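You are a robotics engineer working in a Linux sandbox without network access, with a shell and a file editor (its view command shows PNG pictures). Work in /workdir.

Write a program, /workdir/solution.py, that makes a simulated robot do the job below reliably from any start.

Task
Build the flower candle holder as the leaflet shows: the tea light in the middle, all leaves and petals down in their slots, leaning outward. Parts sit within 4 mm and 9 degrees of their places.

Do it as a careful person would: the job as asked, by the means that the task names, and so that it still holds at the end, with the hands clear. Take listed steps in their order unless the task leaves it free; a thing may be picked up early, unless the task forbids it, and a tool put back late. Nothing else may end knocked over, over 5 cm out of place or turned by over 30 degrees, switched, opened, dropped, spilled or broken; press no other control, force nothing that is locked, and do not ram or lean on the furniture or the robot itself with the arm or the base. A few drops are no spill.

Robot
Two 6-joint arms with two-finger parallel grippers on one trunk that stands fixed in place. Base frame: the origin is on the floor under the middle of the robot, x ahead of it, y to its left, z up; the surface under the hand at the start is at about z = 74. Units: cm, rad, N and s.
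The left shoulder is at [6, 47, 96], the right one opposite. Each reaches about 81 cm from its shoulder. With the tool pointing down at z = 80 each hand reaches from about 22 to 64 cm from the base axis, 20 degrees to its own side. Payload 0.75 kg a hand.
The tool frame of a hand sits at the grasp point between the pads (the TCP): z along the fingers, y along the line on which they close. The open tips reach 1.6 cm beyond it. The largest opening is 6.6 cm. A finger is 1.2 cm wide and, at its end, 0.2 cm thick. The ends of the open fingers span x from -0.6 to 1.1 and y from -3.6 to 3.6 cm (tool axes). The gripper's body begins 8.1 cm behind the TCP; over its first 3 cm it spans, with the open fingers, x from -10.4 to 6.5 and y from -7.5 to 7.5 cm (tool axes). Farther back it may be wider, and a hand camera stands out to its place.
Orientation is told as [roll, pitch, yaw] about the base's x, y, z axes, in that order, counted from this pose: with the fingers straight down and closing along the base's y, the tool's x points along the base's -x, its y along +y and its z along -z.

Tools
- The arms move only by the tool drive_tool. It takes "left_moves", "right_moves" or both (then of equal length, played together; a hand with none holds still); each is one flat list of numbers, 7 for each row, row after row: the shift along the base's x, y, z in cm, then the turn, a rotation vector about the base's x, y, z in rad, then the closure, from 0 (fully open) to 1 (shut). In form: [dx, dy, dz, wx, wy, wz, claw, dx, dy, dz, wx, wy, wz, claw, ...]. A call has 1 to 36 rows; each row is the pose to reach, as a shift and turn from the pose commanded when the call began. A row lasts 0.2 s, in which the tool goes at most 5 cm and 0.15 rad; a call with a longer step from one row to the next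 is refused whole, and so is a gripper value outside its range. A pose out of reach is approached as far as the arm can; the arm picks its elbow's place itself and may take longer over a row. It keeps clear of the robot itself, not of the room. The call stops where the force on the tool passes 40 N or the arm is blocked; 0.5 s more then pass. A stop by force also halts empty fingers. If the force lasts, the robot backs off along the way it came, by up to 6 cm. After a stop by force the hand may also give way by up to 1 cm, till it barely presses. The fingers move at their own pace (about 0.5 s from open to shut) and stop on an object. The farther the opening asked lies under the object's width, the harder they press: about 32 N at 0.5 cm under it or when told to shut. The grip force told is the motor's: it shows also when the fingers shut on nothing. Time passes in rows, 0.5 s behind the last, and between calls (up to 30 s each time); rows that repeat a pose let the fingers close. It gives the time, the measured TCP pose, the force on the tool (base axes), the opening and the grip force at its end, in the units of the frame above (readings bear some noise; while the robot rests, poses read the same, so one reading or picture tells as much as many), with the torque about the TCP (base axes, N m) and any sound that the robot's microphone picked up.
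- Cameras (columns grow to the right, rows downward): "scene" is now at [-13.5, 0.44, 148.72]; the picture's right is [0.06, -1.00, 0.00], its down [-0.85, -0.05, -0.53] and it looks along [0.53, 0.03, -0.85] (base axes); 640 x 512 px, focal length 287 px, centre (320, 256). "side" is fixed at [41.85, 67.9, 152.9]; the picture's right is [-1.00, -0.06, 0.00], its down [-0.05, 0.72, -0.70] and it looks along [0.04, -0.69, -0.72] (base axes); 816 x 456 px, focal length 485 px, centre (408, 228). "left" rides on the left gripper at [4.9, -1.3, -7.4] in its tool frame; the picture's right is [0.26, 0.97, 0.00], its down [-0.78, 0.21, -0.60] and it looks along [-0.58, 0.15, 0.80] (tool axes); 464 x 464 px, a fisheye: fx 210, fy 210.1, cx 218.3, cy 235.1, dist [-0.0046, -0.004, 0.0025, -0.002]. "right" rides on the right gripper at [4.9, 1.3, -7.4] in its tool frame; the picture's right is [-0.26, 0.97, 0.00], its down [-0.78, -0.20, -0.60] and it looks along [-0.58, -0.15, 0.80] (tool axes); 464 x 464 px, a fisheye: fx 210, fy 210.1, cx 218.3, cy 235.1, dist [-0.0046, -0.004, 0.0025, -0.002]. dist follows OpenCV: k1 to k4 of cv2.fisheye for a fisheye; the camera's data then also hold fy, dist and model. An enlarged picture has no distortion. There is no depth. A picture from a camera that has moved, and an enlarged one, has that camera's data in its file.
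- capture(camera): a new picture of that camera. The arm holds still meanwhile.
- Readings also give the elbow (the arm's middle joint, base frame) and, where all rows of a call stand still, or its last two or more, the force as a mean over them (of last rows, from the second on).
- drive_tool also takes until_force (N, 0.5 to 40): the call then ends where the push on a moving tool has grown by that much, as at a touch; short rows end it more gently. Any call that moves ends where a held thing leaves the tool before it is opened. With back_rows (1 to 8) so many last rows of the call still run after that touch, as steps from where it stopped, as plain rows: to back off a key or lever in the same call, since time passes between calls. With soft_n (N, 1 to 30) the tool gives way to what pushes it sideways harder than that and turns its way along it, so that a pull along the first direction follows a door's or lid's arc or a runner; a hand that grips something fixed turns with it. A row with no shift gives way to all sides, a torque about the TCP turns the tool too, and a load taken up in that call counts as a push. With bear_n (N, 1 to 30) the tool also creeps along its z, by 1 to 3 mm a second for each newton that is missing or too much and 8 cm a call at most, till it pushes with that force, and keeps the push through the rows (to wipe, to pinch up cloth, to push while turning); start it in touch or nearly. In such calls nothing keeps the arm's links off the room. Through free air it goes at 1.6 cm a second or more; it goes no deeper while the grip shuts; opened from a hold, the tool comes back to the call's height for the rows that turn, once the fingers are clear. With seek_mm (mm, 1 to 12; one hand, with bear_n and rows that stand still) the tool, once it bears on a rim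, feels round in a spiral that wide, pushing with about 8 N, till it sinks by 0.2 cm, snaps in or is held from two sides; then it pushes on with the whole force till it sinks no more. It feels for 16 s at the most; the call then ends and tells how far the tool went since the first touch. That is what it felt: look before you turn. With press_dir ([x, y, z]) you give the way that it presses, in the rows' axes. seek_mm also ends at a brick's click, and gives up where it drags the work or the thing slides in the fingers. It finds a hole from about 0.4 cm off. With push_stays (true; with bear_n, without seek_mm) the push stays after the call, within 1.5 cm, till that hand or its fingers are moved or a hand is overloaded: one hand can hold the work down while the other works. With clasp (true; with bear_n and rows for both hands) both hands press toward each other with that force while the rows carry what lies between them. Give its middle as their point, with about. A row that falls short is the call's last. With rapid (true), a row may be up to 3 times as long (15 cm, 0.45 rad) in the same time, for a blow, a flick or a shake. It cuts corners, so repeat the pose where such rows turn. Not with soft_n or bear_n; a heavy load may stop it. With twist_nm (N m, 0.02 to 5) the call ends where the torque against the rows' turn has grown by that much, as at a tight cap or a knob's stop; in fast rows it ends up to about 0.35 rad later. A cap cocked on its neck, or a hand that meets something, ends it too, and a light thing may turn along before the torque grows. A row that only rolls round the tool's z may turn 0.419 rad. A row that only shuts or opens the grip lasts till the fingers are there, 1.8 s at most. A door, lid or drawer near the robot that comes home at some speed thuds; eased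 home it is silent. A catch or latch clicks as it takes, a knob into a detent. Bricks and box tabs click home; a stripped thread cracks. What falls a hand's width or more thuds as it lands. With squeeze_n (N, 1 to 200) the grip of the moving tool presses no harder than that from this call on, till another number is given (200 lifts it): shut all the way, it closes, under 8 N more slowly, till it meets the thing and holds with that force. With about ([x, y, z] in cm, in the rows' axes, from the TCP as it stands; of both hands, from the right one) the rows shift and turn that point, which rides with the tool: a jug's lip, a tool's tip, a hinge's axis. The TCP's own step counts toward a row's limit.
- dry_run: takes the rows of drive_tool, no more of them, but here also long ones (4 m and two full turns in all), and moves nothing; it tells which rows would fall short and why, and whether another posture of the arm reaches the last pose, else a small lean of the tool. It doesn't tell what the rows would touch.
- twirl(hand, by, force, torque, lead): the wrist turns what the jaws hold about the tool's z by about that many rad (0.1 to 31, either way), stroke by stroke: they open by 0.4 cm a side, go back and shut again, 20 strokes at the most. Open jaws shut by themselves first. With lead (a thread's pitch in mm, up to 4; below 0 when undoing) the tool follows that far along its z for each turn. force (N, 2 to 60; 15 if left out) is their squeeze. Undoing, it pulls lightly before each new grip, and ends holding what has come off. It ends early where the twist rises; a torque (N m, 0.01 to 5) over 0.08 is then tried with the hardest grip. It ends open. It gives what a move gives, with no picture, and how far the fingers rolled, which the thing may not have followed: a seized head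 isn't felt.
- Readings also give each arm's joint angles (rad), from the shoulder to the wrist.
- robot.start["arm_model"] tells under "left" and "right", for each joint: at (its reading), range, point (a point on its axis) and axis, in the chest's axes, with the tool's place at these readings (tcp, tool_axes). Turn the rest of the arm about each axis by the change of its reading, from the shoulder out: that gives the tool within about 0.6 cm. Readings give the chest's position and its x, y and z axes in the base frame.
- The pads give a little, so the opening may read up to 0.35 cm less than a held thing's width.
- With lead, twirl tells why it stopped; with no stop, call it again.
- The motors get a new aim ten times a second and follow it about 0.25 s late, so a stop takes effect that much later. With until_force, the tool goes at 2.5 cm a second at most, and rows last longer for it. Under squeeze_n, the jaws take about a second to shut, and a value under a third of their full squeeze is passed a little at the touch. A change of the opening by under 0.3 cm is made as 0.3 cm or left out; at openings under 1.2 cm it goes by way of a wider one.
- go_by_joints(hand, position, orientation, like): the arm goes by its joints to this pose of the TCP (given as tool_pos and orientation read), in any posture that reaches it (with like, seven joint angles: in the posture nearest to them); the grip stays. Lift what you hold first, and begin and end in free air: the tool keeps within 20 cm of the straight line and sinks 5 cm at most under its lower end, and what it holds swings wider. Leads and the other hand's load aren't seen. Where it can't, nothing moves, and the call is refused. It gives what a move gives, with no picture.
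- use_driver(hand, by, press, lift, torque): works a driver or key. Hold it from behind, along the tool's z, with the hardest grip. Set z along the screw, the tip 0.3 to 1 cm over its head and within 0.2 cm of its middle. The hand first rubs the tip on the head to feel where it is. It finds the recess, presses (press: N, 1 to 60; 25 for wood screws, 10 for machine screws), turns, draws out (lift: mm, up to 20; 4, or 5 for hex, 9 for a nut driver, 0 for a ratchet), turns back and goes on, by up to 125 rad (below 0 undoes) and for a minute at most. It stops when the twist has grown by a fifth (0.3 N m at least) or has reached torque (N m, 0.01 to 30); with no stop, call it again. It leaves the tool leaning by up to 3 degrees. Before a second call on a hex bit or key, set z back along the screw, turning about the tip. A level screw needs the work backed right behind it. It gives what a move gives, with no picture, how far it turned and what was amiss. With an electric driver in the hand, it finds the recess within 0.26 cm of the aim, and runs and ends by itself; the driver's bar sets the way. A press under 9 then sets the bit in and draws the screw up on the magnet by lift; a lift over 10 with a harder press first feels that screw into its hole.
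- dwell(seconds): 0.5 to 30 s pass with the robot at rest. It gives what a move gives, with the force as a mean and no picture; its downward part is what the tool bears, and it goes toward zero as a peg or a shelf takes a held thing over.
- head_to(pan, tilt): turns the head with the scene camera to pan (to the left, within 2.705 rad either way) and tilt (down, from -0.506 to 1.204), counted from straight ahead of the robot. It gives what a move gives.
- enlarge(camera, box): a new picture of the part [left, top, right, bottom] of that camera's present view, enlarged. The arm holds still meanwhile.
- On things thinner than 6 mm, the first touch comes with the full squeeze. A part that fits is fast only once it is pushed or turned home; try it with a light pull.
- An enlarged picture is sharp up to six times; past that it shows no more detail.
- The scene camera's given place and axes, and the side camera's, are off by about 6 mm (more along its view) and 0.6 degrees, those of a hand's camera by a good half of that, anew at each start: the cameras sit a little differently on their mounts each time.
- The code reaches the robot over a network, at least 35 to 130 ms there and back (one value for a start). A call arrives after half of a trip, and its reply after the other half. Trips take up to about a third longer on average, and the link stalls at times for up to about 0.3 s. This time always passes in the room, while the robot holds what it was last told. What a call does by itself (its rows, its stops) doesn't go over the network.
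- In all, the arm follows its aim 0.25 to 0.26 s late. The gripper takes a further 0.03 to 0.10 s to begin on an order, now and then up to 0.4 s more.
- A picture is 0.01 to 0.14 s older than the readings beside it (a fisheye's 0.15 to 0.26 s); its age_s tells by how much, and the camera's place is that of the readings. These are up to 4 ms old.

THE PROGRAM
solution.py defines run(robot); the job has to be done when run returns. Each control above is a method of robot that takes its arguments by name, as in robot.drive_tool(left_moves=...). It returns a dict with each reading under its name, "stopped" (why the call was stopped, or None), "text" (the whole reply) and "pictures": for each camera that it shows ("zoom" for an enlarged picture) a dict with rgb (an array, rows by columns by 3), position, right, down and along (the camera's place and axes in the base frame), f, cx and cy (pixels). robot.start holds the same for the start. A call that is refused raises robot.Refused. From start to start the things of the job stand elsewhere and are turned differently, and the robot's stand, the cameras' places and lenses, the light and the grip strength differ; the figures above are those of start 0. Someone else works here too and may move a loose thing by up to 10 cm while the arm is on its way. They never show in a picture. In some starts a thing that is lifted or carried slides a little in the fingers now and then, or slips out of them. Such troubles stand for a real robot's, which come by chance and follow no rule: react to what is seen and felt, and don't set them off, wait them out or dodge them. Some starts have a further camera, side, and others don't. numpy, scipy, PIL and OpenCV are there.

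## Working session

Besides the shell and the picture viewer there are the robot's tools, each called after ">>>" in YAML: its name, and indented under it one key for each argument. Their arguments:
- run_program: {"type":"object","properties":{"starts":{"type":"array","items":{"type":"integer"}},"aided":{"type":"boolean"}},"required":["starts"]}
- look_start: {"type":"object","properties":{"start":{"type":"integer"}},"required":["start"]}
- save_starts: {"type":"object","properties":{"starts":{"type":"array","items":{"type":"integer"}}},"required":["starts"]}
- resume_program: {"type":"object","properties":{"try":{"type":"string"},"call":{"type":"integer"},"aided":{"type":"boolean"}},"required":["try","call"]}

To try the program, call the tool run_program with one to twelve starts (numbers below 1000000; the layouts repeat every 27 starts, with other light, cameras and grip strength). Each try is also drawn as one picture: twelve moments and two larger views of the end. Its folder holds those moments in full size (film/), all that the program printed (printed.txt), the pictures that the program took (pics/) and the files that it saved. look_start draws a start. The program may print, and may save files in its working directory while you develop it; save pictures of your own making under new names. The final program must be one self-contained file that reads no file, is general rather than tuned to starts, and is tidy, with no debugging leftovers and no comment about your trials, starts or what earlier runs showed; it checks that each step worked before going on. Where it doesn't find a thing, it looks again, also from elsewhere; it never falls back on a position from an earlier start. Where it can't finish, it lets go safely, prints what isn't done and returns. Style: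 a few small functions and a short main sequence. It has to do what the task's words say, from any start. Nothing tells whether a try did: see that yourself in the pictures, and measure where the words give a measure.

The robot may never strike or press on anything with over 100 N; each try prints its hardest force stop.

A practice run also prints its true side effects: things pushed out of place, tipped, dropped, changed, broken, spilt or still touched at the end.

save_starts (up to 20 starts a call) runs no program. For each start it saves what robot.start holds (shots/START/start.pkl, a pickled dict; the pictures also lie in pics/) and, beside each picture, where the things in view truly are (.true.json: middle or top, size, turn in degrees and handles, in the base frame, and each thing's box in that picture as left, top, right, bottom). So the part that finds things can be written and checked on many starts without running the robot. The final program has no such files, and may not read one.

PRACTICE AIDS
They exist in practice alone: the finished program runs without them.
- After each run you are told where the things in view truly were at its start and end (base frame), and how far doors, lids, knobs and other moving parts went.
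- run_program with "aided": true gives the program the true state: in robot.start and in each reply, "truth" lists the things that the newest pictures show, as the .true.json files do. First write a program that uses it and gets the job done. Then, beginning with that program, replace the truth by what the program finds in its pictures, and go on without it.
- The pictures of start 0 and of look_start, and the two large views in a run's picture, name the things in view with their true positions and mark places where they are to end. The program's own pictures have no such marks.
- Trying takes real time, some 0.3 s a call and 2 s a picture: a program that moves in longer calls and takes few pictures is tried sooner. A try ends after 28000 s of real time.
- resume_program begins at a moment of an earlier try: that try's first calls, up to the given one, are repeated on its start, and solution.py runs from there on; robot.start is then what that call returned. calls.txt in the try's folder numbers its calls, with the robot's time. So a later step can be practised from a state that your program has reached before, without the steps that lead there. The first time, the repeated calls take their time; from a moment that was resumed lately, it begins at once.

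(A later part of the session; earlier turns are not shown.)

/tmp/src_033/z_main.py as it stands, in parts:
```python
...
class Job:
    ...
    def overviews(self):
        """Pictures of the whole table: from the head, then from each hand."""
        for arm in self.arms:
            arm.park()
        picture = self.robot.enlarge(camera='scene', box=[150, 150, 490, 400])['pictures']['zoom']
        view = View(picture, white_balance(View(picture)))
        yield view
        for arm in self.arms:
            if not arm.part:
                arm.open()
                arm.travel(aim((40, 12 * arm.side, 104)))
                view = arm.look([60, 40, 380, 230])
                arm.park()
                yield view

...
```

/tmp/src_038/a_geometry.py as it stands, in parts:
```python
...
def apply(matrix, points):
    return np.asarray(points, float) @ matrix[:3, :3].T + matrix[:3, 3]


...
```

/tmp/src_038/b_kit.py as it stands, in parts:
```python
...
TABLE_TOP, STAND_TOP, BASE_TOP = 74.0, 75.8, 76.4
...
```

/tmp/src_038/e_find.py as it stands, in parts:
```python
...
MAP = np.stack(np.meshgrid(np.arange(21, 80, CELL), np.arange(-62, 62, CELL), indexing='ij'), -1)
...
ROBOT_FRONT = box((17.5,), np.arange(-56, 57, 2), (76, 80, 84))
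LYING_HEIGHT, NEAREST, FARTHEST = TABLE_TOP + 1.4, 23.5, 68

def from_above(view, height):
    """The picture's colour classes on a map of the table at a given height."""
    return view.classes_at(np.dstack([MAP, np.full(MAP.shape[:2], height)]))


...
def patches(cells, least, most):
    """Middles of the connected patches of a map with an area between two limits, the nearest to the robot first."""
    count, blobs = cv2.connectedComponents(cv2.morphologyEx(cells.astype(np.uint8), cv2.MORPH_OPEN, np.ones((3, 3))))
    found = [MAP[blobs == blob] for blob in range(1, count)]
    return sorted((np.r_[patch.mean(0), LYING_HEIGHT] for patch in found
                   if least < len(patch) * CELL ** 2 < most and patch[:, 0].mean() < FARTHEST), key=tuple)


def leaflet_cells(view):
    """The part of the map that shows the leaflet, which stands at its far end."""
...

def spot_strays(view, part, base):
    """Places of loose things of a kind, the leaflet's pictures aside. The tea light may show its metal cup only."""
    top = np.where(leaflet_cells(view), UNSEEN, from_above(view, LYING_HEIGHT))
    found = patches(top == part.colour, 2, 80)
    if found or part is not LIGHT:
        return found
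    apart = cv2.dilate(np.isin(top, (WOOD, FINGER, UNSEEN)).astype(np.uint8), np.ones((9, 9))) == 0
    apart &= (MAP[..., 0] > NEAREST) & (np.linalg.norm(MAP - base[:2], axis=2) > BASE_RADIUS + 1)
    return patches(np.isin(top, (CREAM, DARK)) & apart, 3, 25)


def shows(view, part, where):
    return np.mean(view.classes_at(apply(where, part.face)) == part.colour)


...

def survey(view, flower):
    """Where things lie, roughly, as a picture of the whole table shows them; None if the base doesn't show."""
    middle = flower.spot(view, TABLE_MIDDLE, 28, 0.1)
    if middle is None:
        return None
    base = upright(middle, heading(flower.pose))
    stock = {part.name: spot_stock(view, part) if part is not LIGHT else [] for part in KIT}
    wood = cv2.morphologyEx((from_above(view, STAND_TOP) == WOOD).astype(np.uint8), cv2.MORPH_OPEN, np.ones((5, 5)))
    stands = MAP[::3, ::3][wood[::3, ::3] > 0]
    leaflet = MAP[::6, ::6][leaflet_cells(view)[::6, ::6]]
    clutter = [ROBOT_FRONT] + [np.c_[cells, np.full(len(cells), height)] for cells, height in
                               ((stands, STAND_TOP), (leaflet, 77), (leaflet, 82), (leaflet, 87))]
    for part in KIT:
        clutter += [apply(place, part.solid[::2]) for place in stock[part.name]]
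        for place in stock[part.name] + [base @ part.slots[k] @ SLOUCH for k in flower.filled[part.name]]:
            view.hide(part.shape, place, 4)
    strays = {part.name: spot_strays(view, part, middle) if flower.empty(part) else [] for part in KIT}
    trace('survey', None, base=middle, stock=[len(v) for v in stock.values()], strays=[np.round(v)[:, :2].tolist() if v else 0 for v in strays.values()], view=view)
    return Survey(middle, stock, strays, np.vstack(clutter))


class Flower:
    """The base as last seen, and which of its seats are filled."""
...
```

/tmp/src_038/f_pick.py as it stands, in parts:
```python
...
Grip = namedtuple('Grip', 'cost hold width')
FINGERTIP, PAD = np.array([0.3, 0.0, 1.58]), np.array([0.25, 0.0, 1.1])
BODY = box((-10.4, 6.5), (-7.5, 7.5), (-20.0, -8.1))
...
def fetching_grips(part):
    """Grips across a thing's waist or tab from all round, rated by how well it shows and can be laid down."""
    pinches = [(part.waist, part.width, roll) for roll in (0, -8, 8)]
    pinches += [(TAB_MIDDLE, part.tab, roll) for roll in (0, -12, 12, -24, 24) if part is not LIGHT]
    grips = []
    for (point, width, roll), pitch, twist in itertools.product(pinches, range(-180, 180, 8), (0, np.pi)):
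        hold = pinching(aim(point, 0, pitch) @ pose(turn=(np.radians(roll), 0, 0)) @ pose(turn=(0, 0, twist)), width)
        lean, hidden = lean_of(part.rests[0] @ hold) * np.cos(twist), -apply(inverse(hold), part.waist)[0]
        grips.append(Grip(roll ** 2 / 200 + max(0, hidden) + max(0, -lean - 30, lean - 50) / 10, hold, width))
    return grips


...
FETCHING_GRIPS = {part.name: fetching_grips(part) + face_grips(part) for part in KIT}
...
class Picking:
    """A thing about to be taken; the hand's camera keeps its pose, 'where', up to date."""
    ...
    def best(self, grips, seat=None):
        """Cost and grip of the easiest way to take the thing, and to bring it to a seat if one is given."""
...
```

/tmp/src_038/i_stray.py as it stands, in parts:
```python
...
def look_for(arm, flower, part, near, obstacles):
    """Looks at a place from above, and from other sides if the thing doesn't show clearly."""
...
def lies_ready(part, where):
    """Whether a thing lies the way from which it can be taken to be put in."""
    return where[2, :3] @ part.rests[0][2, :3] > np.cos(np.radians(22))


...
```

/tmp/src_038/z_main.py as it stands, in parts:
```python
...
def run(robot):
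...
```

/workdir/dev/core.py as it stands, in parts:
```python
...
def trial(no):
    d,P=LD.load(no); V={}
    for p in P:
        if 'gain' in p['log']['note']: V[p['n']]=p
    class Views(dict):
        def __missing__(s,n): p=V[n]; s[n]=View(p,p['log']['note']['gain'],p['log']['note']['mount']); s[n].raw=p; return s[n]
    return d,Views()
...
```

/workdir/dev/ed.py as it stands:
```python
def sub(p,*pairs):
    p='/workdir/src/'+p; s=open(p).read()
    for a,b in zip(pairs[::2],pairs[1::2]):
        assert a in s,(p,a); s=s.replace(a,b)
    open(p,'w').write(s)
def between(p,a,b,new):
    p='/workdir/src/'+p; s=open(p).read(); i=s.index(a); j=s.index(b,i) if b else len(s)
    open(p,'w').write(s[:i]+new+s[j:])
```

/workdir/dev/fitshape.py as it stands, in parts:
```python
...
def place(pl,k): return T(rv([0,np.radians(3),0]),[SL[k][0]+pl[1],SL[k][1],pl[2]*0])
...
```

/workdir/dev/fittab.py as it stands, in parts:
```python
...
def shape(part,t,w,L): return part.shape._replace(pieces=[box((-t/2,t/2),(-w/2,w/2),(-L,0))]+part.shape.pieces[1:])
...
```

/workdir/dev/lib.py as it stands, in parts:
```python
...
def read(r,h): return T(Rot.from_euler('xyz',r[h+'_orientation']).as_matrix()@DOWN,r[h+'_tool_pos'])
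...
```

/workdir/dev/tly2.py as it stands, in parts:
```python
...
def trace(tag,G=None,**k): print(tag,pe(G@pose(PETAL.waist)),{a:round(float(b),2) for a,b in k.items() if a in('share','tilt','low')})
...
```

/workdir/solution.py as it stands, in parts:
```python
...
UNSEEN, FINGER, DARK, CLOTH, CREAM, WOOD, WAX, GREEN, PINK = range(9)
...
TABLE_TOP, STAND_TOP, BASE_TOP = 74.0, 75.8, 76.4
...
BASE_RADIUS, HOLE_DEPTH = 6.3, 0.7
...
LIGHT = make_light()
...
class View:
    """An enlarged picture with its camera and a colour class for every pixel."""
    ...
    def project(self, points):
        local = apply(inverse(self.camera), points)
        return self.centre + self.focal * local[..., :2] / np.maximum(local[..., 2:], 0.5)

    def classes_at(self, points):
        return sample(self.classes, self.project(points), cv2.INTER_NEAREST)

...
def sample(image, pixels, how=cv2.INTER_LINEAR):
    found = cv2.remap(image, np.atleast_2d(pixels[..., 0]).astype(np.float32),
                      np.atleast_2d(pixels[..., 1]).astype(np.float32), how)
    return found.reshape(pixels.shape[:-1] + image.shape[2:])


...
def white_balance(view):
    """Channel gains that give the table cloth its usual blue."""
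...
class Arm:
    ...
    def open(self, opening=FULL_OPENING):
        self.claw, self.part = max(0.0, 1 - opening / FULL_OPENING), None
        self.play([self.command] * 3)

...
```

```bash
cd /workdir; cat src/i_stray.py src/z_main.py; cat dev/mk.sh dev/dbg.py dev/ed.py
```

```text
# ---------------------------------------------------------------- things that lie loose

LAYING_SQUEEZE = 10


def see_lying(view, part, near):
    """The pose of a loose thing, from among all the ways in which it may lie near a place."""
    def cover(where):
        template = template_of(view, part.shape, where)
        return np.sum(template * inside - 0.5 * (template > 0) * outside)

    def settle(start):
        slid = slide_onto(view, part.shape, start, 4)
        sight = apply(slid, part.waist) - view.camera[:3, 3]
        return slide_onto(view, part.shape, pose(sight * (start - slid)[2, 3] / min(sight[2], -3)) @ slid, 1)

    inside, outside = np.isin(view.classes, part.shape.inside), np.isin(view.classes, part.shape.outside)
    rests = part.rests + [pose(-part.waist * (1, 1, 0))] * (part is not LIGHT)
    starts = [upright((*near[:2], floor), yaw) @ rest for rest in rests
              for floor, yaw in zip(itertools.cycle((TABLE_TOP, BASE_TOP)), np.radians(range(0, 360, 10)))]
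    if part is LIGHT:
        starts = [start for start in starts if apply(inverse(start), view.camera[:3, 3])[2] > 2]
    starts = sorted(map(settle, starts), key=cover, reverse=True)
    slack = (10, 10, 0.1 if part is LIGHT else 10, 2, 2, 2)
    fits = [fit([view], [part.shape], start, slack, (.8, .6, .4, .3, .2, .1, .05), part.waist) for start in starts[:12]]
    where, share = max(fits, key=lambda found: found[1] + cover(found[0]) / max(1, cover(starts[0]))
                       + 0.2 * min(0, lowest_point(part, found[0]) - TABLE_TOP + 0.5))
    trace('lying', where, share=share, tilt=np.degrees(np.arccos(where[2, 2])), roll=np.degrees(np.arcsin(where[2, 1])), low=lowest_point(part, where), view=view, shapes=[part.shape])
    if share < 0.55:
        raise Trouble(f'the {part.name} is not clearly seen')
    return where


def look_for(arm, flower, part, near, obstacles):
    """Looks at a place from above, and from other sides if the thing doesn't show clearly."""
    def cost(tool):
        sight = np.linspace(near, apply(tool, (4.9, 0, -7.4)), 10)[2:]
        blocked = np.mean(np.linalg.norm(sight[:, None] - obstacles, axis=2).min(1) < 2)
        return (arm.strain(tool) + crowding(tool, obstacles, FULL_OPENING) + 10 * (1 + tool[2, 2]) + 6 * blocked
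                + 0.2 * abs(arm.solve(tool)[5]))

    tools = [aim(near, bearing(arm, near) + turn, pitch) @ pose((0, 0, -back))
             for turn in range(-150, 151, 30) for pitch in (8, 16, 26, 36) for back in (7, 10)]
    costs = np.array([cost(tool) for tool in tools]) + np.resize((0, 1), len(tools))
    arm.open()
    for _ in range(4):
        if costs.min() == np.inf:
            break
        tool = tools[costs.argmin()]
        arm.travel(tool)
        try:
            return see_lying(flower.hidden_in(arm.look()), part, near)
        except Trouble:
            costs += [3 * (1 + other[:3, 0] @ tool[:3, 0]) for other in tools]
    raise Trouble(f'no {part.name} at {near[:2].round()}')


def lies_ready(part, where):
    """Whether a thing lies the way from which it can be taken to be put in."""
    return where[2, :3] @ part.rests[0][2, :3] > np.cos(np.radians(22))


def laying_path(part, rest, hold):
    """Tool poses that lay a held thing down in a way of resting, at the origin.

    If the hand can't lean that far, the thing's end is drawn over the table so that it swings between the pads.
    """
    way, pinch, where, tools = np.sign(lean_of(rest @ hold)), apply(hold, PAD), rest, []
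    while len(tools) < 20:
        for swing in range(0, 240, 3):
            tool = where @ swung(way * swing, pinch) @ hold
            if apply(tool, BODY)[:, 2].min() > 2.5 and abs(lean_of(tool)) < 72:
                break
        tools.insert(0, pose((way * 0.5 * len(tools), 0, 0)) @ tool)
        if swing == 0:
            break
        turned = swung(way * 8, (0, 0, 0)) @ where
        edge = part.solid[apply(turned, part.solid)[:, 2].argmin()]
        where = pose(apply(where, edge) * (1, 1, 0) - apply(turned, edge)) @ turned
    return tools


def free_place(arm, tools, obstacles):
    """A pose on the table about which the arm can take some tool poses with ease."""
    def remoteness(spot):
        gap = np.linalg.norm((obstacles - spot)[:, :2], axis=1).min()
        return (max(0, 13 - gap) + 0.3 * max(0, abs(np.linalg.norm((spot - arm.shoulder)[:2]) - 38) - 6)
                + 0.05 * np.linalg.norm(spot - arm.tool[:3, 3]))

    def cost(place):
        strain = sum(arm.strain_near(place @ tool) for tool in tools) + remoteness(place[:3, 3]) / 4
        return strain if strain == np.inf else strain + sum(crowding(place @ tool, obstacles, 5, 0) for tool in tools)

    spots = sorted(box(range(28, 47, 3), range(-44, 45, 4), (TABLE_TOP,)), key=remoteness)[:10]
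    return min((upright(spot, yaw) for spot in spots for yaw in np.radians(range(0, 360, 15))), key=cost)


def lay_down(arm, obstacles):
    """Lays the held thing on a free part of the table: ready to be taken or, failing that, ready to be turned."""
    part = arm.part
    paths = [laying_path(part, rest, arm.hold) for rest in part.rests]
    path, again = min(paths, key=lambda tools: max(len(tools), 10)), aim((0, 0, 2.5), 0, 10 if part is LIGHT else -30)
    place = free_place(arm, [path[0], path[len(path) // 2], path[-1], again], obstacles)
    trace('lay', place, lean=lean_of(part.rests[0] @ arm.hold), steps=len(path), first=lean_of(path[0]), last=lean_of(path[-1]), rest=[p is path for p in paths].index(True))
    arm.travel(raised(place, 1.5) @ path[0])
    if len(path) > 1:
        arm.squeeze(LAYING_SQUEEZE)
    for tool in path[1:]:
        arm.move(raised(place, 0.8) @ tool, 0.7, free=False)
        trace('  laying', None, width=arm.opening, force=arm.reading[arm.hand + '_force'][2], z=(arm.tool - place @ tool)[2, 3], snap=snap(arm))
    arm.touch_down()
    trace('  laid', None, z=(arm.tool - place @ path[-1])[2, 3], snap=snap(arm))
    arm.open(arm.opening + 1.5)
    arm.move(raised(arm.tool, 4), 1)
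    return np.r_[place[:2, 3], LYING_HEIGHT]


# ---------------------------------------------------------------- the job

MOST_SETBACKS = 25


class Job:
    """Both arms, the flower and the last survey of the table."""

    def __init__(self, robot):
        self.robot, self.flower, self.scene = robot, Flower(), None
        self.arms = Arm(robot, 'left'), Arm(robot, 'right')
        self.handicaps = {}  # of the seats, for the thing in hand; none if it is held so that it can't go in
        self.tried = []  # places where loose things have been sought
        self.done, self.setbacks = False, 0

    @property
    def holder(self):
        return next((arm for arm in self.arms if arm.part), None)

    def nearest_arm(self, place):
        return self.arms[int(place[1] < -3)]

    def seat(self, part, number):
        """A seat's pose for planning; the round tea light goes in turned any way."""
        return None if part is LIGHT else self.flower.level @ part.slots[number]

    def clutter(self, but=None):
        """Points on all that stands about, the flower aside."""
        return np.vstack([self.scene.clutter] + [place + circle(radius, 0, 8) for radius in (1, 2.5) for places in
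                                                 self.scene.strays.values() for place in places if place is not but])

    def obstacles(self, but=None):
        return np.vstack([self.clutter(but), self.flower.solid])

    def tries(self, place):
        return sum(np.linalg.norm(place - other) < 4 for other in self.tried)

    def overviews(self):
        """Pictures of the whole table: from the head, then from each hand."""
        for arm in self.arms:
            arm.park()
        for window in ([150, 150, 490, 400], [90, 100, 550, 440]):
            picture = self.robot.enlarge(camera='scene', box=window)['pictures']['zoom']
            yield View(picture, white_balance(View(picture)))
        for arm in self.arms:
            if not arm.part:
                arm.open()
                arm.travel(aim((42, 20 * arm.side, 104)))
                view = arm.look([60, 20, 380, 340])
                arm.park()
                yield view

    def look_around(self, part):
        """Surveys the table, from elsewhere too if the base or one of the things still needed doesn't show."""
        def missing(scene):
            loose = sum(self.tries(place) < 2 for place in scene.strays[part.name])
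            return len(self.flower.empty(part)) - len(scene.stock[part.name]) - loose - bool(self.holder)

        scenes = []
        for scene in filter(None, (survey(view, self.flower) for view in self.overviews())):
            scenes.append(scene)
            if missing(scene) <= 0:
                break
        if not scenes:
            raise Trouble('the base is not in view')
        self.scene = min(scenes, key=missing)
        if np.linalg.norm((self.scene.base - self.flower.pose[:3, 3])[:2]) > 3:
            self.flower.pose = upright(self.scene.base, heading(self.flower.pose))

    def take(self, picking, number):
        picking.take(PLACING_GRIPS[picking.part.name], self.seat(picking.part, number))
        self.handicaps = {k: 3 * (k != number) for k in self.flower.empty(picking.part)}

    def take_from_stand(self, part):
        """Takes the part nearest to the robot, for the slot that leaves the easiest moves for all."""
        sources, numbers = self.scene.stock[part.name], self.flower.empty(part)
        arm = self.nearest_arm(sources[0][:3, 3])
        pickings = [Picking(arm, self.flower, ROBOT_FRONT, part, source) for source in sources]
        costs = np.array([[min(99, picking.best(PLACING_GRIPS[part.name], self.seat(part, k))[0]) for k in numbers]
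                          for picking in pickings])
        row, column = min(zip(*linear_sum_assignment(costs)), key=lambda pair: sources[pair[0]][0, 3])
        trace('=====', None, part=part.name, cost=costs[row, column], number=numbers[column])
        self.take(pickings[row], numbers[column])

    def ways_to_take(self, picking):
        """Costs of taking a loose thing for each empty seat, and under None of fetching it to lay it down anew."""
        part, where, costs = picking.part, picking.where, {}
        if stands(where) or lies_ready(part, where):
            costs = {k: picking.best(PLACING_GRIPS[part.name], self.seat(part, k))[0] for k in self.flower.empty(part)}
        if not stands(where):
            costs[None] = picking.best(FETCHING_GRIPS[part.name])[0] + 4
        return costs

    def take_loose(self, part, near):
        """Takes a loose thing with the arm that does it best, laying it down anew first if it lies awkwardly."""
        arm, clutter = self.nearest_arm(near), self.clutter(but=near)
        for _ in range(4):
            where = look_for(arm, self.flower, part, near, np.vstack([clutter, self.flower.solid]))
            pickings = [Picking(each, self.flower, clutter, part, where) for each in self.arms]
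            cost, picking, number = min(((cost + 2 * (picking.arm is not arm), picking, number) for picking in pickings
                                      for number, cost in self.ways_to_take(picking).items()), key=lambda way: way[0])
            trace('=====', None, part=part.name + '*', cost=cost, number=number, ready=lies_ready(part, where), hand=picking.arm.hand)
            if picking.arm is not arm:
                arm.park()
                arm = picking.arm
            if number is not None:
                return self.take(picking, number)
            trace('fetch')
            picking.take(FETCHING_GRIPS[part.name])
            near = lay_down(arm, picking.obstacles)
        raise Trouble(f'the {part.name} does not come to lie right')

    def take_next(self, part):
        """Takes a loose thing if any is missing from its stand, else one from the stand."""
        stock, near = self.scene.stock[part.name], min(self.scene.strays[part.name], key=self.tries, default=None)
        self.handicaps = {}
        if near is not None and (not stock or len(stock) < len(self.flower.empty(part)) and self.tries(near) < 4):
            self.tried.append(near)
            self.take_loose(part, near)
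        elif stock:
            self.take_from_stand(part)
        else:
            raise Trouble(f'no {part.name} is in view')

    def bring_base_near(self):
        for _ in range(3):
            if reach_to(self.arms, self.flower.pose[:3, 3]) > LONGEST_REACH:
                self.holder.park()
                drag_base(next(arm for arm in self.arms if not arm.part), self.arms, self.flower, self.scene)
                self.look_around(self.holder.part)

    def put_in(self):
        """Puts the thing in hand into the easiest seat; if none will do, it is laid down to be taken anew."""
        arm, part = self.holder, self.holder.part
        costs = {k: handicap + (0 if part is LIGHT else seat_strain(arm, self.seat(part, k), arm.hold))
                 for k, handicap in self.handicaps.items()}
        if min(costs.values(), default=np.inf) > 15:
            return lay_down(arm, self.obstacles())
        number = min(costs, key=costs.get)
        self.handicaps[number] += 6
        put_in(arm, self.flower, part, number)

    def inspect(self):
        """Looks at the finished flower from above; a seat whose part doesn't show counts as empty again."""
        arm = self.arms[0]
        self.arms[1].park()
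        arm.travel(aim(self.flower.pose[:3, 3] + (7, 0, 16), 0, 0))
        view = arm.look()
        self.flower.find(view, 6)
        for part in KIT:
            trace('final', None, shows=np.round([shows(view, part, self.flower.pose @ slot @ SLOUCH) for slot in part.slots], 2))
            self.flower.filled[part.name] = {k for k, slot in enumerate(part.slots)
                                             if shows(view, part, self.flower.pose @ slot @ SLOUCH) > 0.2}
        self.done = not any(self.flower.empty(part) for part in KIT)

    def step(self):
        """Adds the next thing in the leaflet's order or, when all are in, checks the whole."""
        part = next((part for part in KIT if self.flower.empty(part)), None)
        if part is None:
            return self.inspect()
        self.look_around(part)
        if not self.holder:
            self.take_next(part)
        self.bring_base_near()
        self.put_in()

    def attempt(self, action):
        """Runs a step, first opening any fingers that have lost their thing."""
        try:
            for arm in self.arms:
                if arm.part and arm.opening < arm.gripped - 0.5:
                    arm.open()
            action()
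        except (Trouble, self.robot.Refused) as trouble:
            self.setbacks += 1
            trace('TROUBLE', None, why=str(trouble)[:90])

    def prepare(self):
        self.robot.head_to(pan=0, tilt=0.9)
        for arm in self.arms:
            arm.calibrate()
            arm.park()

    def let_go(self):
        if self.holder:
            lay_down(self.holder, self.obstacles())


def run(robot):
    job = Job(robot)
    job.attempt(job.prepare)
    while not job.done and job.setbacks < MOST_SETBACKS:
        job.attempt(job.step)
    job.attempt(job.let_go)
    for arm in job.arms:
        job.attempt(arm.park)
    if not job.done:
        print('Not finished. Empty seats:', {part.name: len(job.flower.empty(part)) for part in KIT})
#!/bin/sh
# usage: mk.sh [experiment.py]  -> debug build
cd /workdir; cat src/[a-z]_*.py $(for f in "$@"; do echo dev/$f; done) dev/dbg.py > solution.py; python -m py_compile solution.py

import pickle, time, traceback
np.set_printoptions(precision=2,suppress=True,linewidth=200)
OUT=open('trace.txt','w'); LOG=[]; NOTES=[]; PIC=[0]
class Spy:
    def __init__(s,robot):
        s.r=robot; s.start=dict(robot.start); s.Refused=robot.Refused
        if 'arm_model' not in s.start or 'left' not in s.start.get('pictures',{}):
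            s.start.update(robot.dwell(seconds=.5)); s.start['chest position']=[0,0,96.]
            s.start['arm_model']={h:dict(point=[0,[6,47*k,0]]) for h,k in(('left',1),('right',-1))}
            s.start['pictures']={h:dict(f=210,cx=218.3,cy=235.1) for h in('left','right')}
    def __getattr__(s,name):
        def f(**k):
            r=getattr(s.r,name)(**k)
            LOG.append(dict(n=len(LOG)+1,call=name,args=k,reply={a:b for a,b in r.items() if a!='pictures'},pics={c:{a:b for a,b in p.items() if a!='rgb'} for c,p in r['pictures'].items()},note={}))
            odd=[a for a in r if 'reach' in a or 'short' in a]
            if odd or r.get('stopped'): print(len(LOG),'!!',odd,r.get('stopped'))
            return r
        return f
_vi=View.__init__
def _init(s,picture,gain=1.0,mount=(0,0,0)):
    _vi(s,picture,gain,mount); s.n=len(LOG)
    if LOG: LOG[-1]['note'].update(gain=gain,mount=mount)
View.__init__=_init
_pl=Arm.play
def _play(s,path,*a,**k):
    q0=s.angles
    try: _pl(s,path,*a,**k)
    finally: LOG[-1]['note'].update(hand=s.hand,cmd=s.command.copy(),q=s.angles,q0=q0,tool=s.tool)
Arm.play=_play
def trace(tag,G=None,view=None,shapes=None,**k):
    f=lambda v:(f"{v[:3,3]} {np.degrees(turn_of(v)).round(1)}" if getattr(v,'shape',0)==(4,4) else f'{v:.2f}' if isinstance(v,float) else str(v))
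    print(len(LOG),tag,'' if G is None else f(G),*[f'{a}={f(v)}' for a,v in k.items() if a!='pose'],file=OUT,flush=True)
    NOTES.append(dict(n=len(LOG),tag=tag,G=G,view=getattr(view,'n',None),shapes=shapes and [tuple(x) for x in shapes],**k))
SNAP=globals().get('SNAP',0)
def snap(arm,half=45):
    if not SNAP: return
    trace('snap',None,view=arm.look([80,100,360,380]))
_run=run
def run(robot):
    try: _run(Spy(robot))
    except Exception: print(''.join(l for l in traceback.format_exc().splitlines(True) if '^^' not in l)[-600:])
    finally:
        print('calls',len(LOG),'pictures',sum(len(l['pics']) for l in LOG),'clock',[l['reply'].get('clock') for l in LOG if 'clock' in l['reply']][-1:],'cpu',round(time.process_time()))
        pickle.dump(dict(start={a:b for a,b in robot.start.items() if a!='pictures'},log=LOG,notes=NOTES),open('log.pkl','wb'))
def sub(p,*pairs):
    p='/workdir/src/'+p; s=open(p).read()
    for a,b in zip(pairs[::2],pairs[1::2]):
        assert a in s,(p,a); s=s.replace(a,b)
    open(p,'w').write(s)
def between(p,a,b,new):
    p='/workdir/src/'+p; s=open(p).read(); i=s.index(a); j=s.index(b,i) if b else len(s)
    open(p,'w').write(s[:i]+new+s[j:])
```

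```bash
cd /workdir; ls; ls -d */*038* 2>/dev/null | head -20; cat dev/core.py dev/show2.py dev/summ.py dev/e_slip.py dev/e_light.py dev/e_light0.py dev/e_state.py
```

```text
__pycache__
dev
pics
runs
shots
solution.py
src
start0
runs/038_start16
runs/038_start17
runs/038_start18
runs/038_start19
runs/038_start20
runs/038_start21
runs/038_start22
runs/038_start23
import load as LD, pickle, glob, sys, os, time
for f in sorted(glob.glob('/workdir/src/[a-z]_*.py')): exec(compile(open(f).read(),f,'exec'))
np.set_printoptions(precision=3,suppress=True,linewidth=170)
M=LD.M
PAL=np.array([[255,0,0],[0,0,0],[90,90,90],[0,0,255],[255,255,255],[160,80,0],[255,255,0],[0,200,0],[255,0,200]],np.uint8)
def draw(view,items,k=2,reach=.1):
    im=cv2.resize(np.clip(view.rgb,0,255).astype(np.uint8),None,fx=k,fy=k)
    for shapes,G in items:
        for sh in shapes:
            X,n,_=outline(view,sh,G)
            for u in view.project(apply(G,X)): cv2.circle(im,tuple(((u+.5)*k-.5).round().astype(int)),1,(255,0,0),-1)
            X,n,e,_=match_edges(view,sh,G,reach)
            for u in e: cv2.circle(im,tuple(((u+.5)*k-.5).round().astype(int)),1,(0,255,255),-1)
    return im
def pe(G): return f"{G[:3,3].round(3)} {np.degrees(turn_of(G)).round(1)}"
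def trial(no):
    d,P=LD.load(no); V={}
    for p in P:
        if 'gain' in p['log']['note']: V[p['n']]=p
    class Views(dict):
        def __missing__(s,n): p=V[n]; s[n]=View(p,p['log']['note']['gain'],p['log']['note']['mount']); s[n].raw=p; return s[n]
    return d,Views()
def trace(*a,**k): pass
# show2.py RUN start:n[c|r] ...
from core import *
out=[];C={}
for a in sys.argv[2:]:
    s,a=a.split(':')
    if s not in C: C[s]=trial(f'/workdir/runs/{int(sys.argv[1]):03d}_start{s}')
    d,V=C[s]; n=int(a.rstrip('cr')); v=V[n]
    N=[x for x in d['notes'] if x['view']==n and x['shapes']] if 'r' not in a else []
    im=draw(v,[([Shape(*s) for s in x['shapes']],x.get('pose',x['G'])) for x in N],reach=.05); cv2.putText(im,f'{s}:{n}',(5,40),0,1.4,(255,255,0),2); out.append(im)
    if 'c' in a: out.append(cv2.resize(PAL[v.classes],None,fx=2,fy=2,interpolation=0))
k=min(len(out),4 if len(out)>6 or len(out)==4 else 3); M(out,k,min(560,1600//k))
# summ.py RUN : one line per start
import glob,sys,re
for R in sys.argv[1:]:
  for D in sorted(glob.glob(f'/workdir/runs/{int(R):03d}_*')):
    L=open(D+'/trace.txt').read().splitlines(); cur=''
    for l in L:
        if len(l.split())<2 or not l[0].isdigit(): continue
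        n,tag=l.split()[:2]
        if tag=='=====': cur+=' |'+n+l.split('part=')[1][0].upper()+'*'*('*' in l)
        elif tag=='wiggle': cur+='w'
        elif tag=='push': cur+='p'
        elif tag=='miss': cur+='m'
        elif tag=='jam': cur+='J'
        elif tag=='drag': cur+='D'
        elif tag=='fetch': cur+='F'
        elif tag=='lay': cur+='Y'
        elif tag=='final': cur+='!'
        elif tag=='OFFSET': cur+='.'
        elif tag=='SEATED': cur+='S'
        elif tag=='TROUBLE': cur+=f' <{n} {l.split("why=")[-1]}> '
    print(D.split('/')[-1],cur.replace('...p.S','+').replace('...p.p.S','+2'))

MOST_SETBACKS=40
SLIP=dict(p=0.6,rows=(12,55),parts=('leaf','petal'),most=1); ST=dict(left=None,count={},rng=None)
_put=put_in
def put_in(arm,flower,part,number):
    if ST['rng'] is None: ST['rng']=np.random.default_rng(int(abs(arm.robot.start['left_tool_pos'][0])*1000)+SLIP.get('seed',0))
    key=part.name,len(flower.filled[part.name]); ST['left']=None
    if part.name in SLIP['parts'] and ST['count'].get(key,0)<SLIP['most']:
        ST['count'][key]=ST['count'].get(key,0)+1
        if ST['rng'].random()<SLIP['p']: ST['left']=int(ST['rng'].integers(*SLIP['rows']))
    try: _put(arm,flower,part,number)
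    finally: ST['left']=None
_play0=Arm.play
def _slipping(s,path,**k):
    if ST['left'] is not None and s.part:
        if ST['left']<len(path):
            n=ST['left']; ST['left']=None
            if n: _play0(s,path[:n],**k)
            s.claw=max(0,1-(s.opening+1)/FULL_OPENING); trace('INJECT',None,at=s.tool[:3,3]); _play0(s,path[n:n+2]); s.part=None
            raise Trouble('injected slip')
        ST['left']-=len(path)
    _play0(s,path,**k)
Arm.play=_slipping

SLIP.update(p=1.0,rows=(3,45),parts=('tea light',),most=7)
_step=Job.step
def _step_light(s):
    if not s.flower.empty(LIGHT): s.done=True; return
    _step(s)
Job.step=_step_light
MOST_SETBACKS=14

_step=Job.step
def _step_light(s):
    if not s.flower.empty(LIGHT): s.done=True; return
    _step(s)
Job.step=_step_light
MOST_SETBACKS=8
SNAP=1

_fi=Flower.__init__
def _finit(s):
    _fi(s); s.pose=upright((31.9,2.9,BASE_TOP),np.radians(16.8)); s.filled={'tea light':{0},'leaf':set(range(5)),'petal':{0,1,2,4}}
Flower.__init__=_finit
MOST_SETBACKS=10
```

```bash
cd /workdir; d=$(ls -d */038_start17 | head -1); echo $d; ls $d; cut -c1-210 $d/trace.txt | head -70
```

```text
runs/038_start17
calls.txt
film
film.png
log.pkl
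pics
printed.txt
solution.py
trace.txt
16 survey  base=[53.25  1.5  76.4 ] stock=[0, 5, 5] strays=[[[40.0, 10.0]], 0, 0]
20   flower [52.86  1.82 75.82] [ 3.3  0.  -8. ] share=0.94 moved=[-0.39  0.32 -0.58]
20 lying [40.03 11.16 75.64] [ 1.8 -2.3 80. ] share=1.00 tilt=2.72 roll=-0.09 low=73.90
20 =====  part=tea light* cost=0.18 number=0 ready=True hand=left
25   flower [52.7   2.03 75.66] [ 3.4  0.4 -8.4] share=0.97 moved=[-0.16  0.21 -0.16]
25 loose [39.87 11.35 75.54] [  2.7   0.5 -46.5] share=1.00 moved=[-0.15  0.19 -0.1 ]
25 plan  cost=0.18 hand=left width=3.80 lean=6.00 slope=4.99 roll=0.00 flip=False crowd=0
27   flower [52.69  1.67 76.07] [ 2.3 -0.6 -9.3] share=0.98 moved=[-0.01 -0.37  0.41]
27 loose [39.96 10.99 75.71] [  3.6  -0.  -46.5] share=0.89 moved=[ 0.09 -0.37  0.18]
29 loose [39.89 10.96 75.65] [  3.4   1.2 -46.4] share=1.00 moved=[-0.07 -0.02 -0.07]
29 grip [-0.05  0.11 -0.13] [-0.6 -1.3  0.1]
30 shut  width=3.69
30 out  shift=[0. 0. 0.] cost=0.00 straight=0.00
33 TROUBLE  why=left arm stopped: stopped in row 11 (left hand): the held thing left the tool; the command
39 survey  base=[53.25  1.5  76.4 ] stock=[0, 5, 5] strays=[0, 0, 0]
40 survey  base=[53.25  1.5  76.4 ] stock=[0, 5, 5] strays=[0, 0, 0]
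45 survey  base=[51.5  4.  76.4] stock=[0, 5, 4] strays=[0, 0, [[35.0, -26.0]]]
50 survey  base=[54.25 -2.   76.4 ] stock=[0, 2, 5] strays=[[[55.0, 21.0]], [[40.0, 20.0], [50.0, 22.0]], [[62.0, 28.0]]]
54 lying [50.69 20.08 76.05] [ 104.1   37.9 -104.1] share=0.00 tilt=90.00 roll=0.00 low=74.15
58 lying [51.45 26.63 76.96] [ 88.8  61.  -81.4] share=0.92 tilt=94.98 roll=-0.04 low=75.07
58 =====  part=tea light* cost=10.28 number=None ready=False hand=left
58 fetch 
64   flower [53.43 -1.84 76.41] [ 0.6 -0.2 -9.4] share=0.20 moved=[-0.82  0.16  0.01]
64 loose [51.52 28.13 75.22] [ 88.8  61.  -81.4] share=0.00 moved=[ 0.07  1.51 -1.74]
64 TROUBLE  why=the tea light is not where it was
70 survey  base=[53.25  1.5  76.4 ] stock=[0, 5, 5] strays=[0, 0, 0]
71 survey  base=[53.25  1.5  76.4 ] stock=[0, 5, 5] strays=[0, 0, 0]
76 survey  base=[51.5  4.  76.4] stock=[0, 5, 4] strays=[0, 0, [[35.0, -26.0]]]
81 survey  base=[54.25 -2.   76.4 ] stock=[0, 4, 5] strays=[[[55.0, 21.0]], 0, [[63.0, 26.0]]]
85 lying [52.13 22.29 75.59] [-76.6  64.3  76.6] share=0.00 tilt=90.00 roll=0.00 low=73.69
89 lying [52.77 25.81 77.76] [ 87.4  61.4 -82.1] share=0.95 tilt=94.07 roll=-0.74 low=75.86
89 =====  part=tea light* cost=25.23 number=None ready=False hand=left
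89 fetch 
95   flower [54.62 -2.24 75.47] [ 8.2 -0.7 -9. ] share=0.30 moved=[ 0.37 -0.24 -0.93]
95 loose [52.05 25.62 80.27] [ 87.4  61.4 -82.1] share=0.00 moved=[-0.72 -0.19  2.51]
95 TROUBLE  why=the tea light is not where it was
101 survey  base=[53.25  1.5  76.4 ] stock=[0, 5, 5] strays=[0, 0, 0]
102 survey  base=[53.25  1.5  76.4 ] stock=[0, 5, 5] strays=[0, 0, 0]
107 survey  base=[51.75  4.   76.4 ] stock=[0, 5, 4] strays=[0, 0, [[35.0, -26.0]]]
112 survey  base=[54.25 -2.   76.4 ] stock=[0, 3, 5] strays=[[[55.0, 21.0]], [[50.0, 22.0]], 0]
112 TROUBLE  why=no tea light is in view
117 survey  base=[53.25  1.5  76.4 ] stock=[0, 5, 5] strays=[0, 0, 0]
118 survey  base=[53.25  1.5  76.4 ] stock=[0, 5, 5] strays=[0, 0, 0]
123 survey  base=[51.5  4.  76.4] stock=[0, 5, 4] strays=[0, 0, [[35.0, -26.0]]]
128 survey  base=[54.25 -2.   76.4 ] stock=[0, 3, 5] strays=[[[55.0, 21.0]], [[41.0, 20.0]], 0]
128 TROUBLE  why=no tea light is in view
133 survey  base=[53.25  1.5  76.4 ] stock=[0, 5, 5] strays=[0, 0, 0]
134 survey  base=[53.25  1.5  76.4 ] stock=[0, 5, 5] strays=[0, 0, 0]
139 survey  base=[51.75  4.   76.4 ] stock=[0, 5, 4] strays=[0, 0, [[35.0, -26.0]]]
144 survey  base=[54.25 -2.   76.4 ] stock=[0, 2, 5] strays=[[[55.0, 21.0]], [[40.0, 20.0], [50.0, 22.0]], 0]
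144 TROUBLE  why=no tea light is in view
149 survey  base=[53.25  1.5  76.4 ] stock=[0, 5, 5] strays=[0, 0, 0]
150 survey  base=[53.25  1.5  76.4 ] stock=[0, 5, 5] strays=[0, 0, 0]
155 survey  base=[51.5  4.  76.4] stock=[0, 5, 4] strays=[0, 0, [[35.0, -25.0]]]
160 survey  base=[54.5 -2.  76.4] stock=[0, 3, 5] strays=[[[55.0, 20.0]], [[40.0, 20.0]], 0]
160 TROUBLE  why=no tea light is in view
165 survey  base=[53.25  1.5  76.4 ] stock=[0, 5, 5] strays=[0, 0, 0]
166 survey  base=[53.25  1.5  76.4 ] stock=[0, 5, 5] strays=[0, 0, 0]
171 survey  base=[51.5  4.  76.4] stock=[0, 5, 4] strays=[0, 0, [[35.0, -26.0]]]
176 survey  base=[54.25 -2.   76.4 ] stock=[0, 2, 5] strays=[[[55.0, 21.0]], [[40.0, 20.0], [50.0, 22.0]], 0]
176 TROUBLE  why=no tea light is in view
181 survey  base=[53.25  1.5  76.4 ] stock=[0, 5, 5] strays=[0, 0, 0]
182 survey  base=[53.25  1.5  76.4 ] stock=[0, 5, 5] strays=[0, 0, 0]
187 survey  base=[51.75  3.75 76.4 ] stock=[0, 5, 4] strays=[0, 0, [[35.0, -25.0]]]
192 survey  base=[54.25 -2.   76.4 ] stock=[0, 3, 5] strays=[[[55.0, 20.0]], [[40.0, 20.0]], 0]
192 TROUBLE  why=no tea light is in view
197 survey  base=[53.25  1.5  76.4 ] stock=[0, 5, 5] strays=[0, 0, 0]
198 survey  base=[53.25  1.5  76.4 ] stock=[0, 5, 5] strays=[0, 0, 0]
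203 survey  base=[51.5  4.  76.4] stock=[0, 5, 4] strays=[0, 0, [[35.0, -26.0]]]
208 survey  base=[54.5  -1.75 76.4 ] stock=[0, 3, 5] strays=[[[55.0, 21.0]], [[40.0, 20.0]], 0]
```

```bash
cd /workdir/dev; cat > _e.py <<'EOF'
from ed import *
sub('e_find.py',
'''def from_above(view, height):
    """The picture's colour classes on a map of the table at a given height."""
    return view.classes_at(np.dstack([MAP, np.full(MAP.shape[:2], height)]))
''','''def map_at(height):
    return np.dstack([MAP, np.full(MAP.shape[:2], height)])


def from_above(view, height):
    """The picture's colour classes on a map of the table at a given height."""
    return view.classes_at(map_at(height))
''',
'def survey(view, flower):','def survey(view, first, flower):',
'spot_strays(view, part, middle) if','spot_strays(view, first, part, middle) if',
'''    clutter = [ROBOT_FRONT] + [np.c_[cells, np.full(len(cells), height)] for cells, height in
                               ((stands, STAND_TOP), (leaflet, 77), (leaflet, 82), (leaflet, 87))]
''','''    clutter = [ROBOT_FRONT, stands] + [leaflet + (0, 0, height) for height in range(0, 21, 5)]
''',
'stands = MAP[::3, ::3][wood','stands = map_at(STAND_TOP)[::3, ::3][wood',
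'leaflet = MAP[::6, ::6][','leaflet = map_at(LYING_HEIGHT)[::6, ::6][')
between('e_find.py','def spot_strays(','def shows(','''def spot_strays(view, first, part, base):
    """Places of loose things of a kind, the leaflet's pictures aside.

    A tea light whose wax doesn't show is sought among what has changed since the first picture from the same place.
    """
    top = from_above(view, LYING_HEIGHT)
    found = patches((top == part.colour) & ~leaflet_cells(view), 2, 80)
    if found or part is not LIGHT or np.linalg.norm((view.camera - first.camera)[:3, 3]) > 1:
        return found
    now, before = (sample(each.rgb, each.project(map_at(LYING_HEIGHT))) for each in (view, first))
    changed = (np.abs(now - before).max(2) > 25) & ~np.isin(top, (CLOTH, FINGER, UNSEEN))
    return patches(changed & (np.linalg.norm(MAP - base[:2], axis=2) > BASE_RADIUS + 1), 2, 30)


''')
sub('z_main.py',
'self.robot, self.flower, self.scene = robot, Flower(), None','self.robot, self.flower, self.first_view, self.scene = robot, Flower(), None, None',
'''            yield View(picture, white_balance(View(picture)))
''','''            view = View(picture, white_balance(View(picture)))
            self.first_view = self.first_view or view
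            yield view
''',
'survey(view, self.flower)','survey(view, self.first_view, self.flower)',
'self.scene = min(scenes, key=missing)','self.scene = min(scenes, key=missing)._replace(base=scenes[0].base, clutter=scenes[0].clutter)')
EOF
python _e.py; grep -n NEAREST ../src/*; cat load.py
cat > t_diff.py <<'EOF'
from core import *
import glob
for D in sorted(glob.glob('/workdir/runs/03[5-8]_*'))+sorted(glob.glob('/workdir/runs/03[0-2]_*')):
    try: d,V=trial(D)
    except Exception as e: print(D,e); continue
    N=[x for x in d['notes'] if x['tag']=='survey']
    if not N: continue
    first=V[N[0]['view']]; k=0
    for x in N:
        if any(y['tag']=='SEATED' and y['n']<x['n'] for y in d['notes']) and 'light' not in open(D+'/solution.py').read().split('def run(robot)')[1][:1500]: break
        v=V[x['view']]
        if np.linalg.norm((v.camera-first.camera)[:3,3])>1: continue
        top=from_above(v,LYING_HEIGHT); base=x['base']
        found=patches((top==WAX)&~leaflet_cells(v),2,80)
        now,before=(sample(e.rgb,e.project(map_at(LYING_HEIGHT))) for e in (v,first))
        ch=(np.abs(now-before).max(2)>25)&~np.isin(top,(CLOTH,FINGER,UNSEEN))
        print(D[-11:],x['n'],np.round(found)[:,:2].tolist() if found else 0,[p[:2].round().tolist() for p in patches(ch&(np.linalg.norm(MAP-base[:2],axis=2)>BASE_RADIUS+1),2,30)])
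        k+=1
        if k>4: break
EOF
python t_diff.py
```

```text
../src/c_vision.py:22:        return sample(self.classes, self.project(points), cv2.INTER_NEAREST)
../src/c_vision.py:100:    classes, colours = sample(view.classes, lines, cv2.INTER_NEAREST), sample(view.rgb, lines)
../src/e_find.py:9:LYING_HEIGHT, NEAREST, FARTHEST = TABLE_TOP + 1.4, 23.5, 68
import pickle,glob,cv2,os,sys
sys.path.insert(0,'/workdir/dev')
from lib import *
from mont import mont
def last(): return sorted(glob.glob('/workdir/runs/*'))[-1]
def load(D):
    if not os.path.isdir(str(D)): D=glob.glob(f'/workdir/runs/{int(D):03d}_*')[0]
    d=pickle.load(open(D+'/log.pkl','rb')); fs=[f for f in sorted(glob.glob(D+'/pics/*.png'),key=lambda f:int(os.path.basename(f).split('_')[0])) if not os.path.basename(f).startswith('000_')]
    pics=[]; fs=fs[len(fs)-sum(len(l['pics']) for l in d['log']):]
    for l in d['log']:
        for c,p in l['pics'].items():
            f=fs.pop(0); assert c in f; p['file']=f; p['rgb']=cv2.imread(f)[...,::-1].copy(); p['n']=l['n']; p['tag']=l['note'].get('tag',''); p['log']=l; pics.append(p)
    return d,pics
def M(pics,cols=4,w=400,out='/tmp/m.png'):
    ims=[]
    for p in pics:
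        im=np.ascontiguousarray((p['rgb'] if isinstance(p,dict) else p)[...,::-1]).copy()
        if isinstance(p,dict): cv2.putText(im,f"{p.get('n','')} {p.get('tag','')}",(4,18),0,.6,(0,255,255),1)
        ims.append(im)
    mont(ims,out,cols,w)
/035_start6 16 0 []
/035_start6 36 0 []
/036_start4 16 [[50.0, 54.0]] []
037_start14 16 [[33.0, 3.0]] []
037_start14 44 [[33.0, 3.0]] []
037_start14 240 [[34.0, 4.0]] [[26.0, -2.0], [30.0, 12.0], [35.0, -4.0], [37.0, 11.0], [41.0, 11.0], [41.0, 1.0], [42.0, 7.0]]
038_start16 16 [[37.0, 11.0]] []
038_start16 63 0 []
038_start17 16 [[40.0, 10.0]] []
038_start17 39 0 [[52.0, 26.0]]
038_start17 40 0 [[52.0, 26.0]]
038_start17 70 0 [[52.0, 26.0], [55.0, 23.0], [64.0, 40.0]]
038_start17 71 [[51.0, 26.0]] [[52.0, 26.0], [60.0, 33.0], [61.0, 45.0], [62.0, 32.0], [64.0, 40.0]]
038_start18 16 [[50.0, 13.0]] []
038_start18 60 0 [[40.0, 58.0]]
038_start19 16 [[33.0, -0.0]] []
038_start19 58 0 []
038_start20 16 [[44.0, 18.0]] []
038_start20 58 0 []
038_start21 16 [[47.0, 11.0]] []
038_start21 58 0 []
038_start22 16 [[34.0, 1.0]] []
038_start22 60 [[41.0, 58.0]] [[40.0, 58.0]]
038_start22 67 [[39.0, 10.0]] [[39.0, 10.0]]
038_start23 16 [[37.0, -1.0]] []
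038_start23 62 0 []
/030_start0 11 [[36.0, 8.0]] []
/030_start0 70 [[36.0, 8.0]] [[63.0, 41.0]]
/030_start0 132 [[36.0, 8.0]] [[64.0, 42.0]]
/030_start0 181 [[36.0, 8.0]] []
031_start10 16 [[46.0, 14.0]] []
031_start10 54 0 [[41.0, 58.0]]
/031_start2 16 [[52.0, 13.0]] []
/031_start2 55 0 []
/031_start3 16 [[40.0, 15.0]] []
/031_start3 53 0 []
/031_start9 16 [[51.0, 8.0]] []
/031_start9 57 0 []
032_start12 16 [[47.0, 14.0]] []
032_start12 54 0 []
032_start13 16 [[32.0, 0.0]] []
032_start13 54 [[40.0, 58.0]] [[40.0, 58.0]]
032_start14 16 [[36.0, 6.0]] []
032_start14 46 0 []
032_start14 73 0 []
032_start14 98 0 []
032_start15 16 [[50.0, 11.0]] []
032_start15 56 0 []
```

```bash
cd /workdir/dev; cat > _e.py <<'EOF'
from ed import *
sub('e_find.py','LYING_HEIGHT, NEAREST, FARTHEST = TABLE_TOP + 1.4, 23.5, 68','LYING_HEIGHT, FARTHEST = TABLE_TOP + 1.4, 68')
sub('f_pick.py',
'''        grips.append(Grip(roll ** 2 / 200 + max(0, hidden) + max(0, -lean - 30, lean - 50) / 10, hold, width))
''','''        if part is not LIGHT or apply(hold, CAMERA)[2] > 2.5:  # the tea light is known by its wax
            grips.append(Grip(roll ** 2 / 200 + max(0, hidden) + max(0, -lean - 30, lean - 50) / 10, hold, width))
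''',
'FINGERTIP, PAD = np.array([0.3, 0.0, 1.58]), np.array([0.25, 0.0, 1.1])','FINGERTIP, PAD, CAMERA = np.array([(0.3, 0.0, 1.58), (0.25, 0.0, 1.1), (4.9, 0.0, -7.4)])')
sub('i_stray.py','apply(tool, (4.9, 0, -7.4))','apply(tool, CAMERA)')
sub('z_main.py',
'def ways_to_take(self, picking):','def ways_to_take(self, picking, detour):',
'costs[None] = picking.best(FETCHING_GRIPS[part.name])[0] + 4','costs[None] = picking.best(FETCHING_GRIPS[part.name])[0] + detour')
between('z_main.py','        for _ in range(4):\n            where = look_for','            if picking.arm is not arm:','''        for detour in (4, 12, 20, 28):
            where = look_for(arm, self.flower, part, near, np.vstack([clutter, self.flower.solid]))
            pickings = [Picking(each, self.flower, clutter, part, where) for each in self.arms]
            ways = {(picking, number): cost + 2 * (picking.arm is not arm) for picking in pickings
                    for number, cost in self.ways_to_take(picking, detour).items()}
            picking, number = min(ways, key=ways.get)
            trace('=====', None, part=part.name + '*', cost=ways[picking, number], number=number, ready=lies_ready(part, where), hand=picking.arm.hand)
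''')
EOF
python _e.py; cd ..; grep -n "=====\|TROUBLE\|survey" runs/038_start22/trace.txt | cut -c1-170 | sed -n 1,60p | tail -32; sh dev/mk.sh e_light0.py
```

```text
298:492 survey  base=[35.5 -0.5 76.4] stock=[0, 0, 2] strays=[0, 0, [[67.0, -29.0]]]
299:493 survey  base=[35.25 -0.25 76.4 ] stock=[0, 0, 2] strays=[0, 0, [[67.0, -29.0]]]
300:498 survey  base=[36.75 -1.   76.4 ] stock=[0, 0, 0] strays=[0, 0, 0]
301:503 survey  base=[36.75 -3.   76.4 ] stock=[0, 0, 2] strays=[0, 0, 0]
306:519 TROUBLE  why=no petal at [ 67. -29.]
307:525 survey  base=[35.5 -0.5 76.4] stock=[0, 0, 2] strays=[0, 0, [[67.0, -29.0]]]
308:526 survey  base=[35.25 -0.25 76.4 ] stock=[0, 0, 2] strays=[0, 0, [[67.0, -29.0]]]
309:531 survey  base=[36.5  -0.75 76.4 ] stock=[0, 0, 0] strays=[0, 0, 0]
310:536 survey  base=[36.5 -3.  76.4] stock=[0, 0, 2] strays=[0, 0, 0]
315:552 TROUBLE  why=no petal at [ 67. -29.]
316:558 survey  base=[35.5 -0.5 76.4] stock=[0, 0, 2] strays=[0, 0, [[67.0, -29.0]]]
317:559 survey  base=[35.25 -0.25 76.4 ] stock=[0, 0, 2] strays=[0, 0, [[67.0, -29.0]]]
318:564 survey  base=[36.75 -1.25 76.4 ] stock=[0, 0, 0] strays=[0, 0, 0]
319:569 survey  base=[36.75 -3.25 76.4 ] stock=[0, 0, 2] strays=[0, 0, 0]
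320:569 =====  part=petal cost=0.20 number=1
348:612 survey  base=[35.5 -0.5 76.4] stock=[0, 0, 1] strays=[0, 0, [[67.0, -29.0]]]
349:613 survey  base=[35.25 -0.25 76.4 ] stock=[0, 0, 1] strays=[0, 0, [[67.0, -30.0]]]
350:618 survey  base=[36.75 -1.   76.4 ] stock=[0, 0, 0] strays=[0, 0, 0]
351:623 survey  base=[36.75 -3.25 76.4 ] stock=[0, 0, 1] strays=[0, 0, 0]
352:623 =====  part=petal cost=0.37 number=0
381:664 survey  base=[35.5 -0.5 76.4] stock=[0, 0, 0] strays=[0, 0, [[66.0, -29.0]]]
382:665 survey  base=[35.25 -0.25 76.4 ] stock=[0, 0, 0] strays=[0, 0, [[66.0, -29.0]]]
383:670 survey  base=[36.75 -1.25 76.4 ] stock=[0, 0, 0] strays=[0, 0, 0]
384:675 survey  base=[36.75 -3.   76.4 ] stock=[0, 0, 0] strays=[0, 0, 0]
386:679 =====  part=petal* cost=12.89 number=None ready=False hand=right
416:724 =====  part=petal* cost=4.00 number=None ready=True hand=right
438:757 =====  part=petal* cost=4.01 number=None ready=True hand=right
460:790 =====  part=petal* cost=4.01 number=None ready=True hand=right
481:818 TROUBLE  why=the petal does not come to lie right
482:824 survey  base=[35.5 -0.5 76.4] stock=[0, 0, 0] strays=[0, 0, [[45.0, -40.0]]]
484:828 =====  part=petal* cost=4.01 number=None ready=True hand=right
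506:861 =====  part=petal* cost=4.01 number=None ready=True hand=right
```

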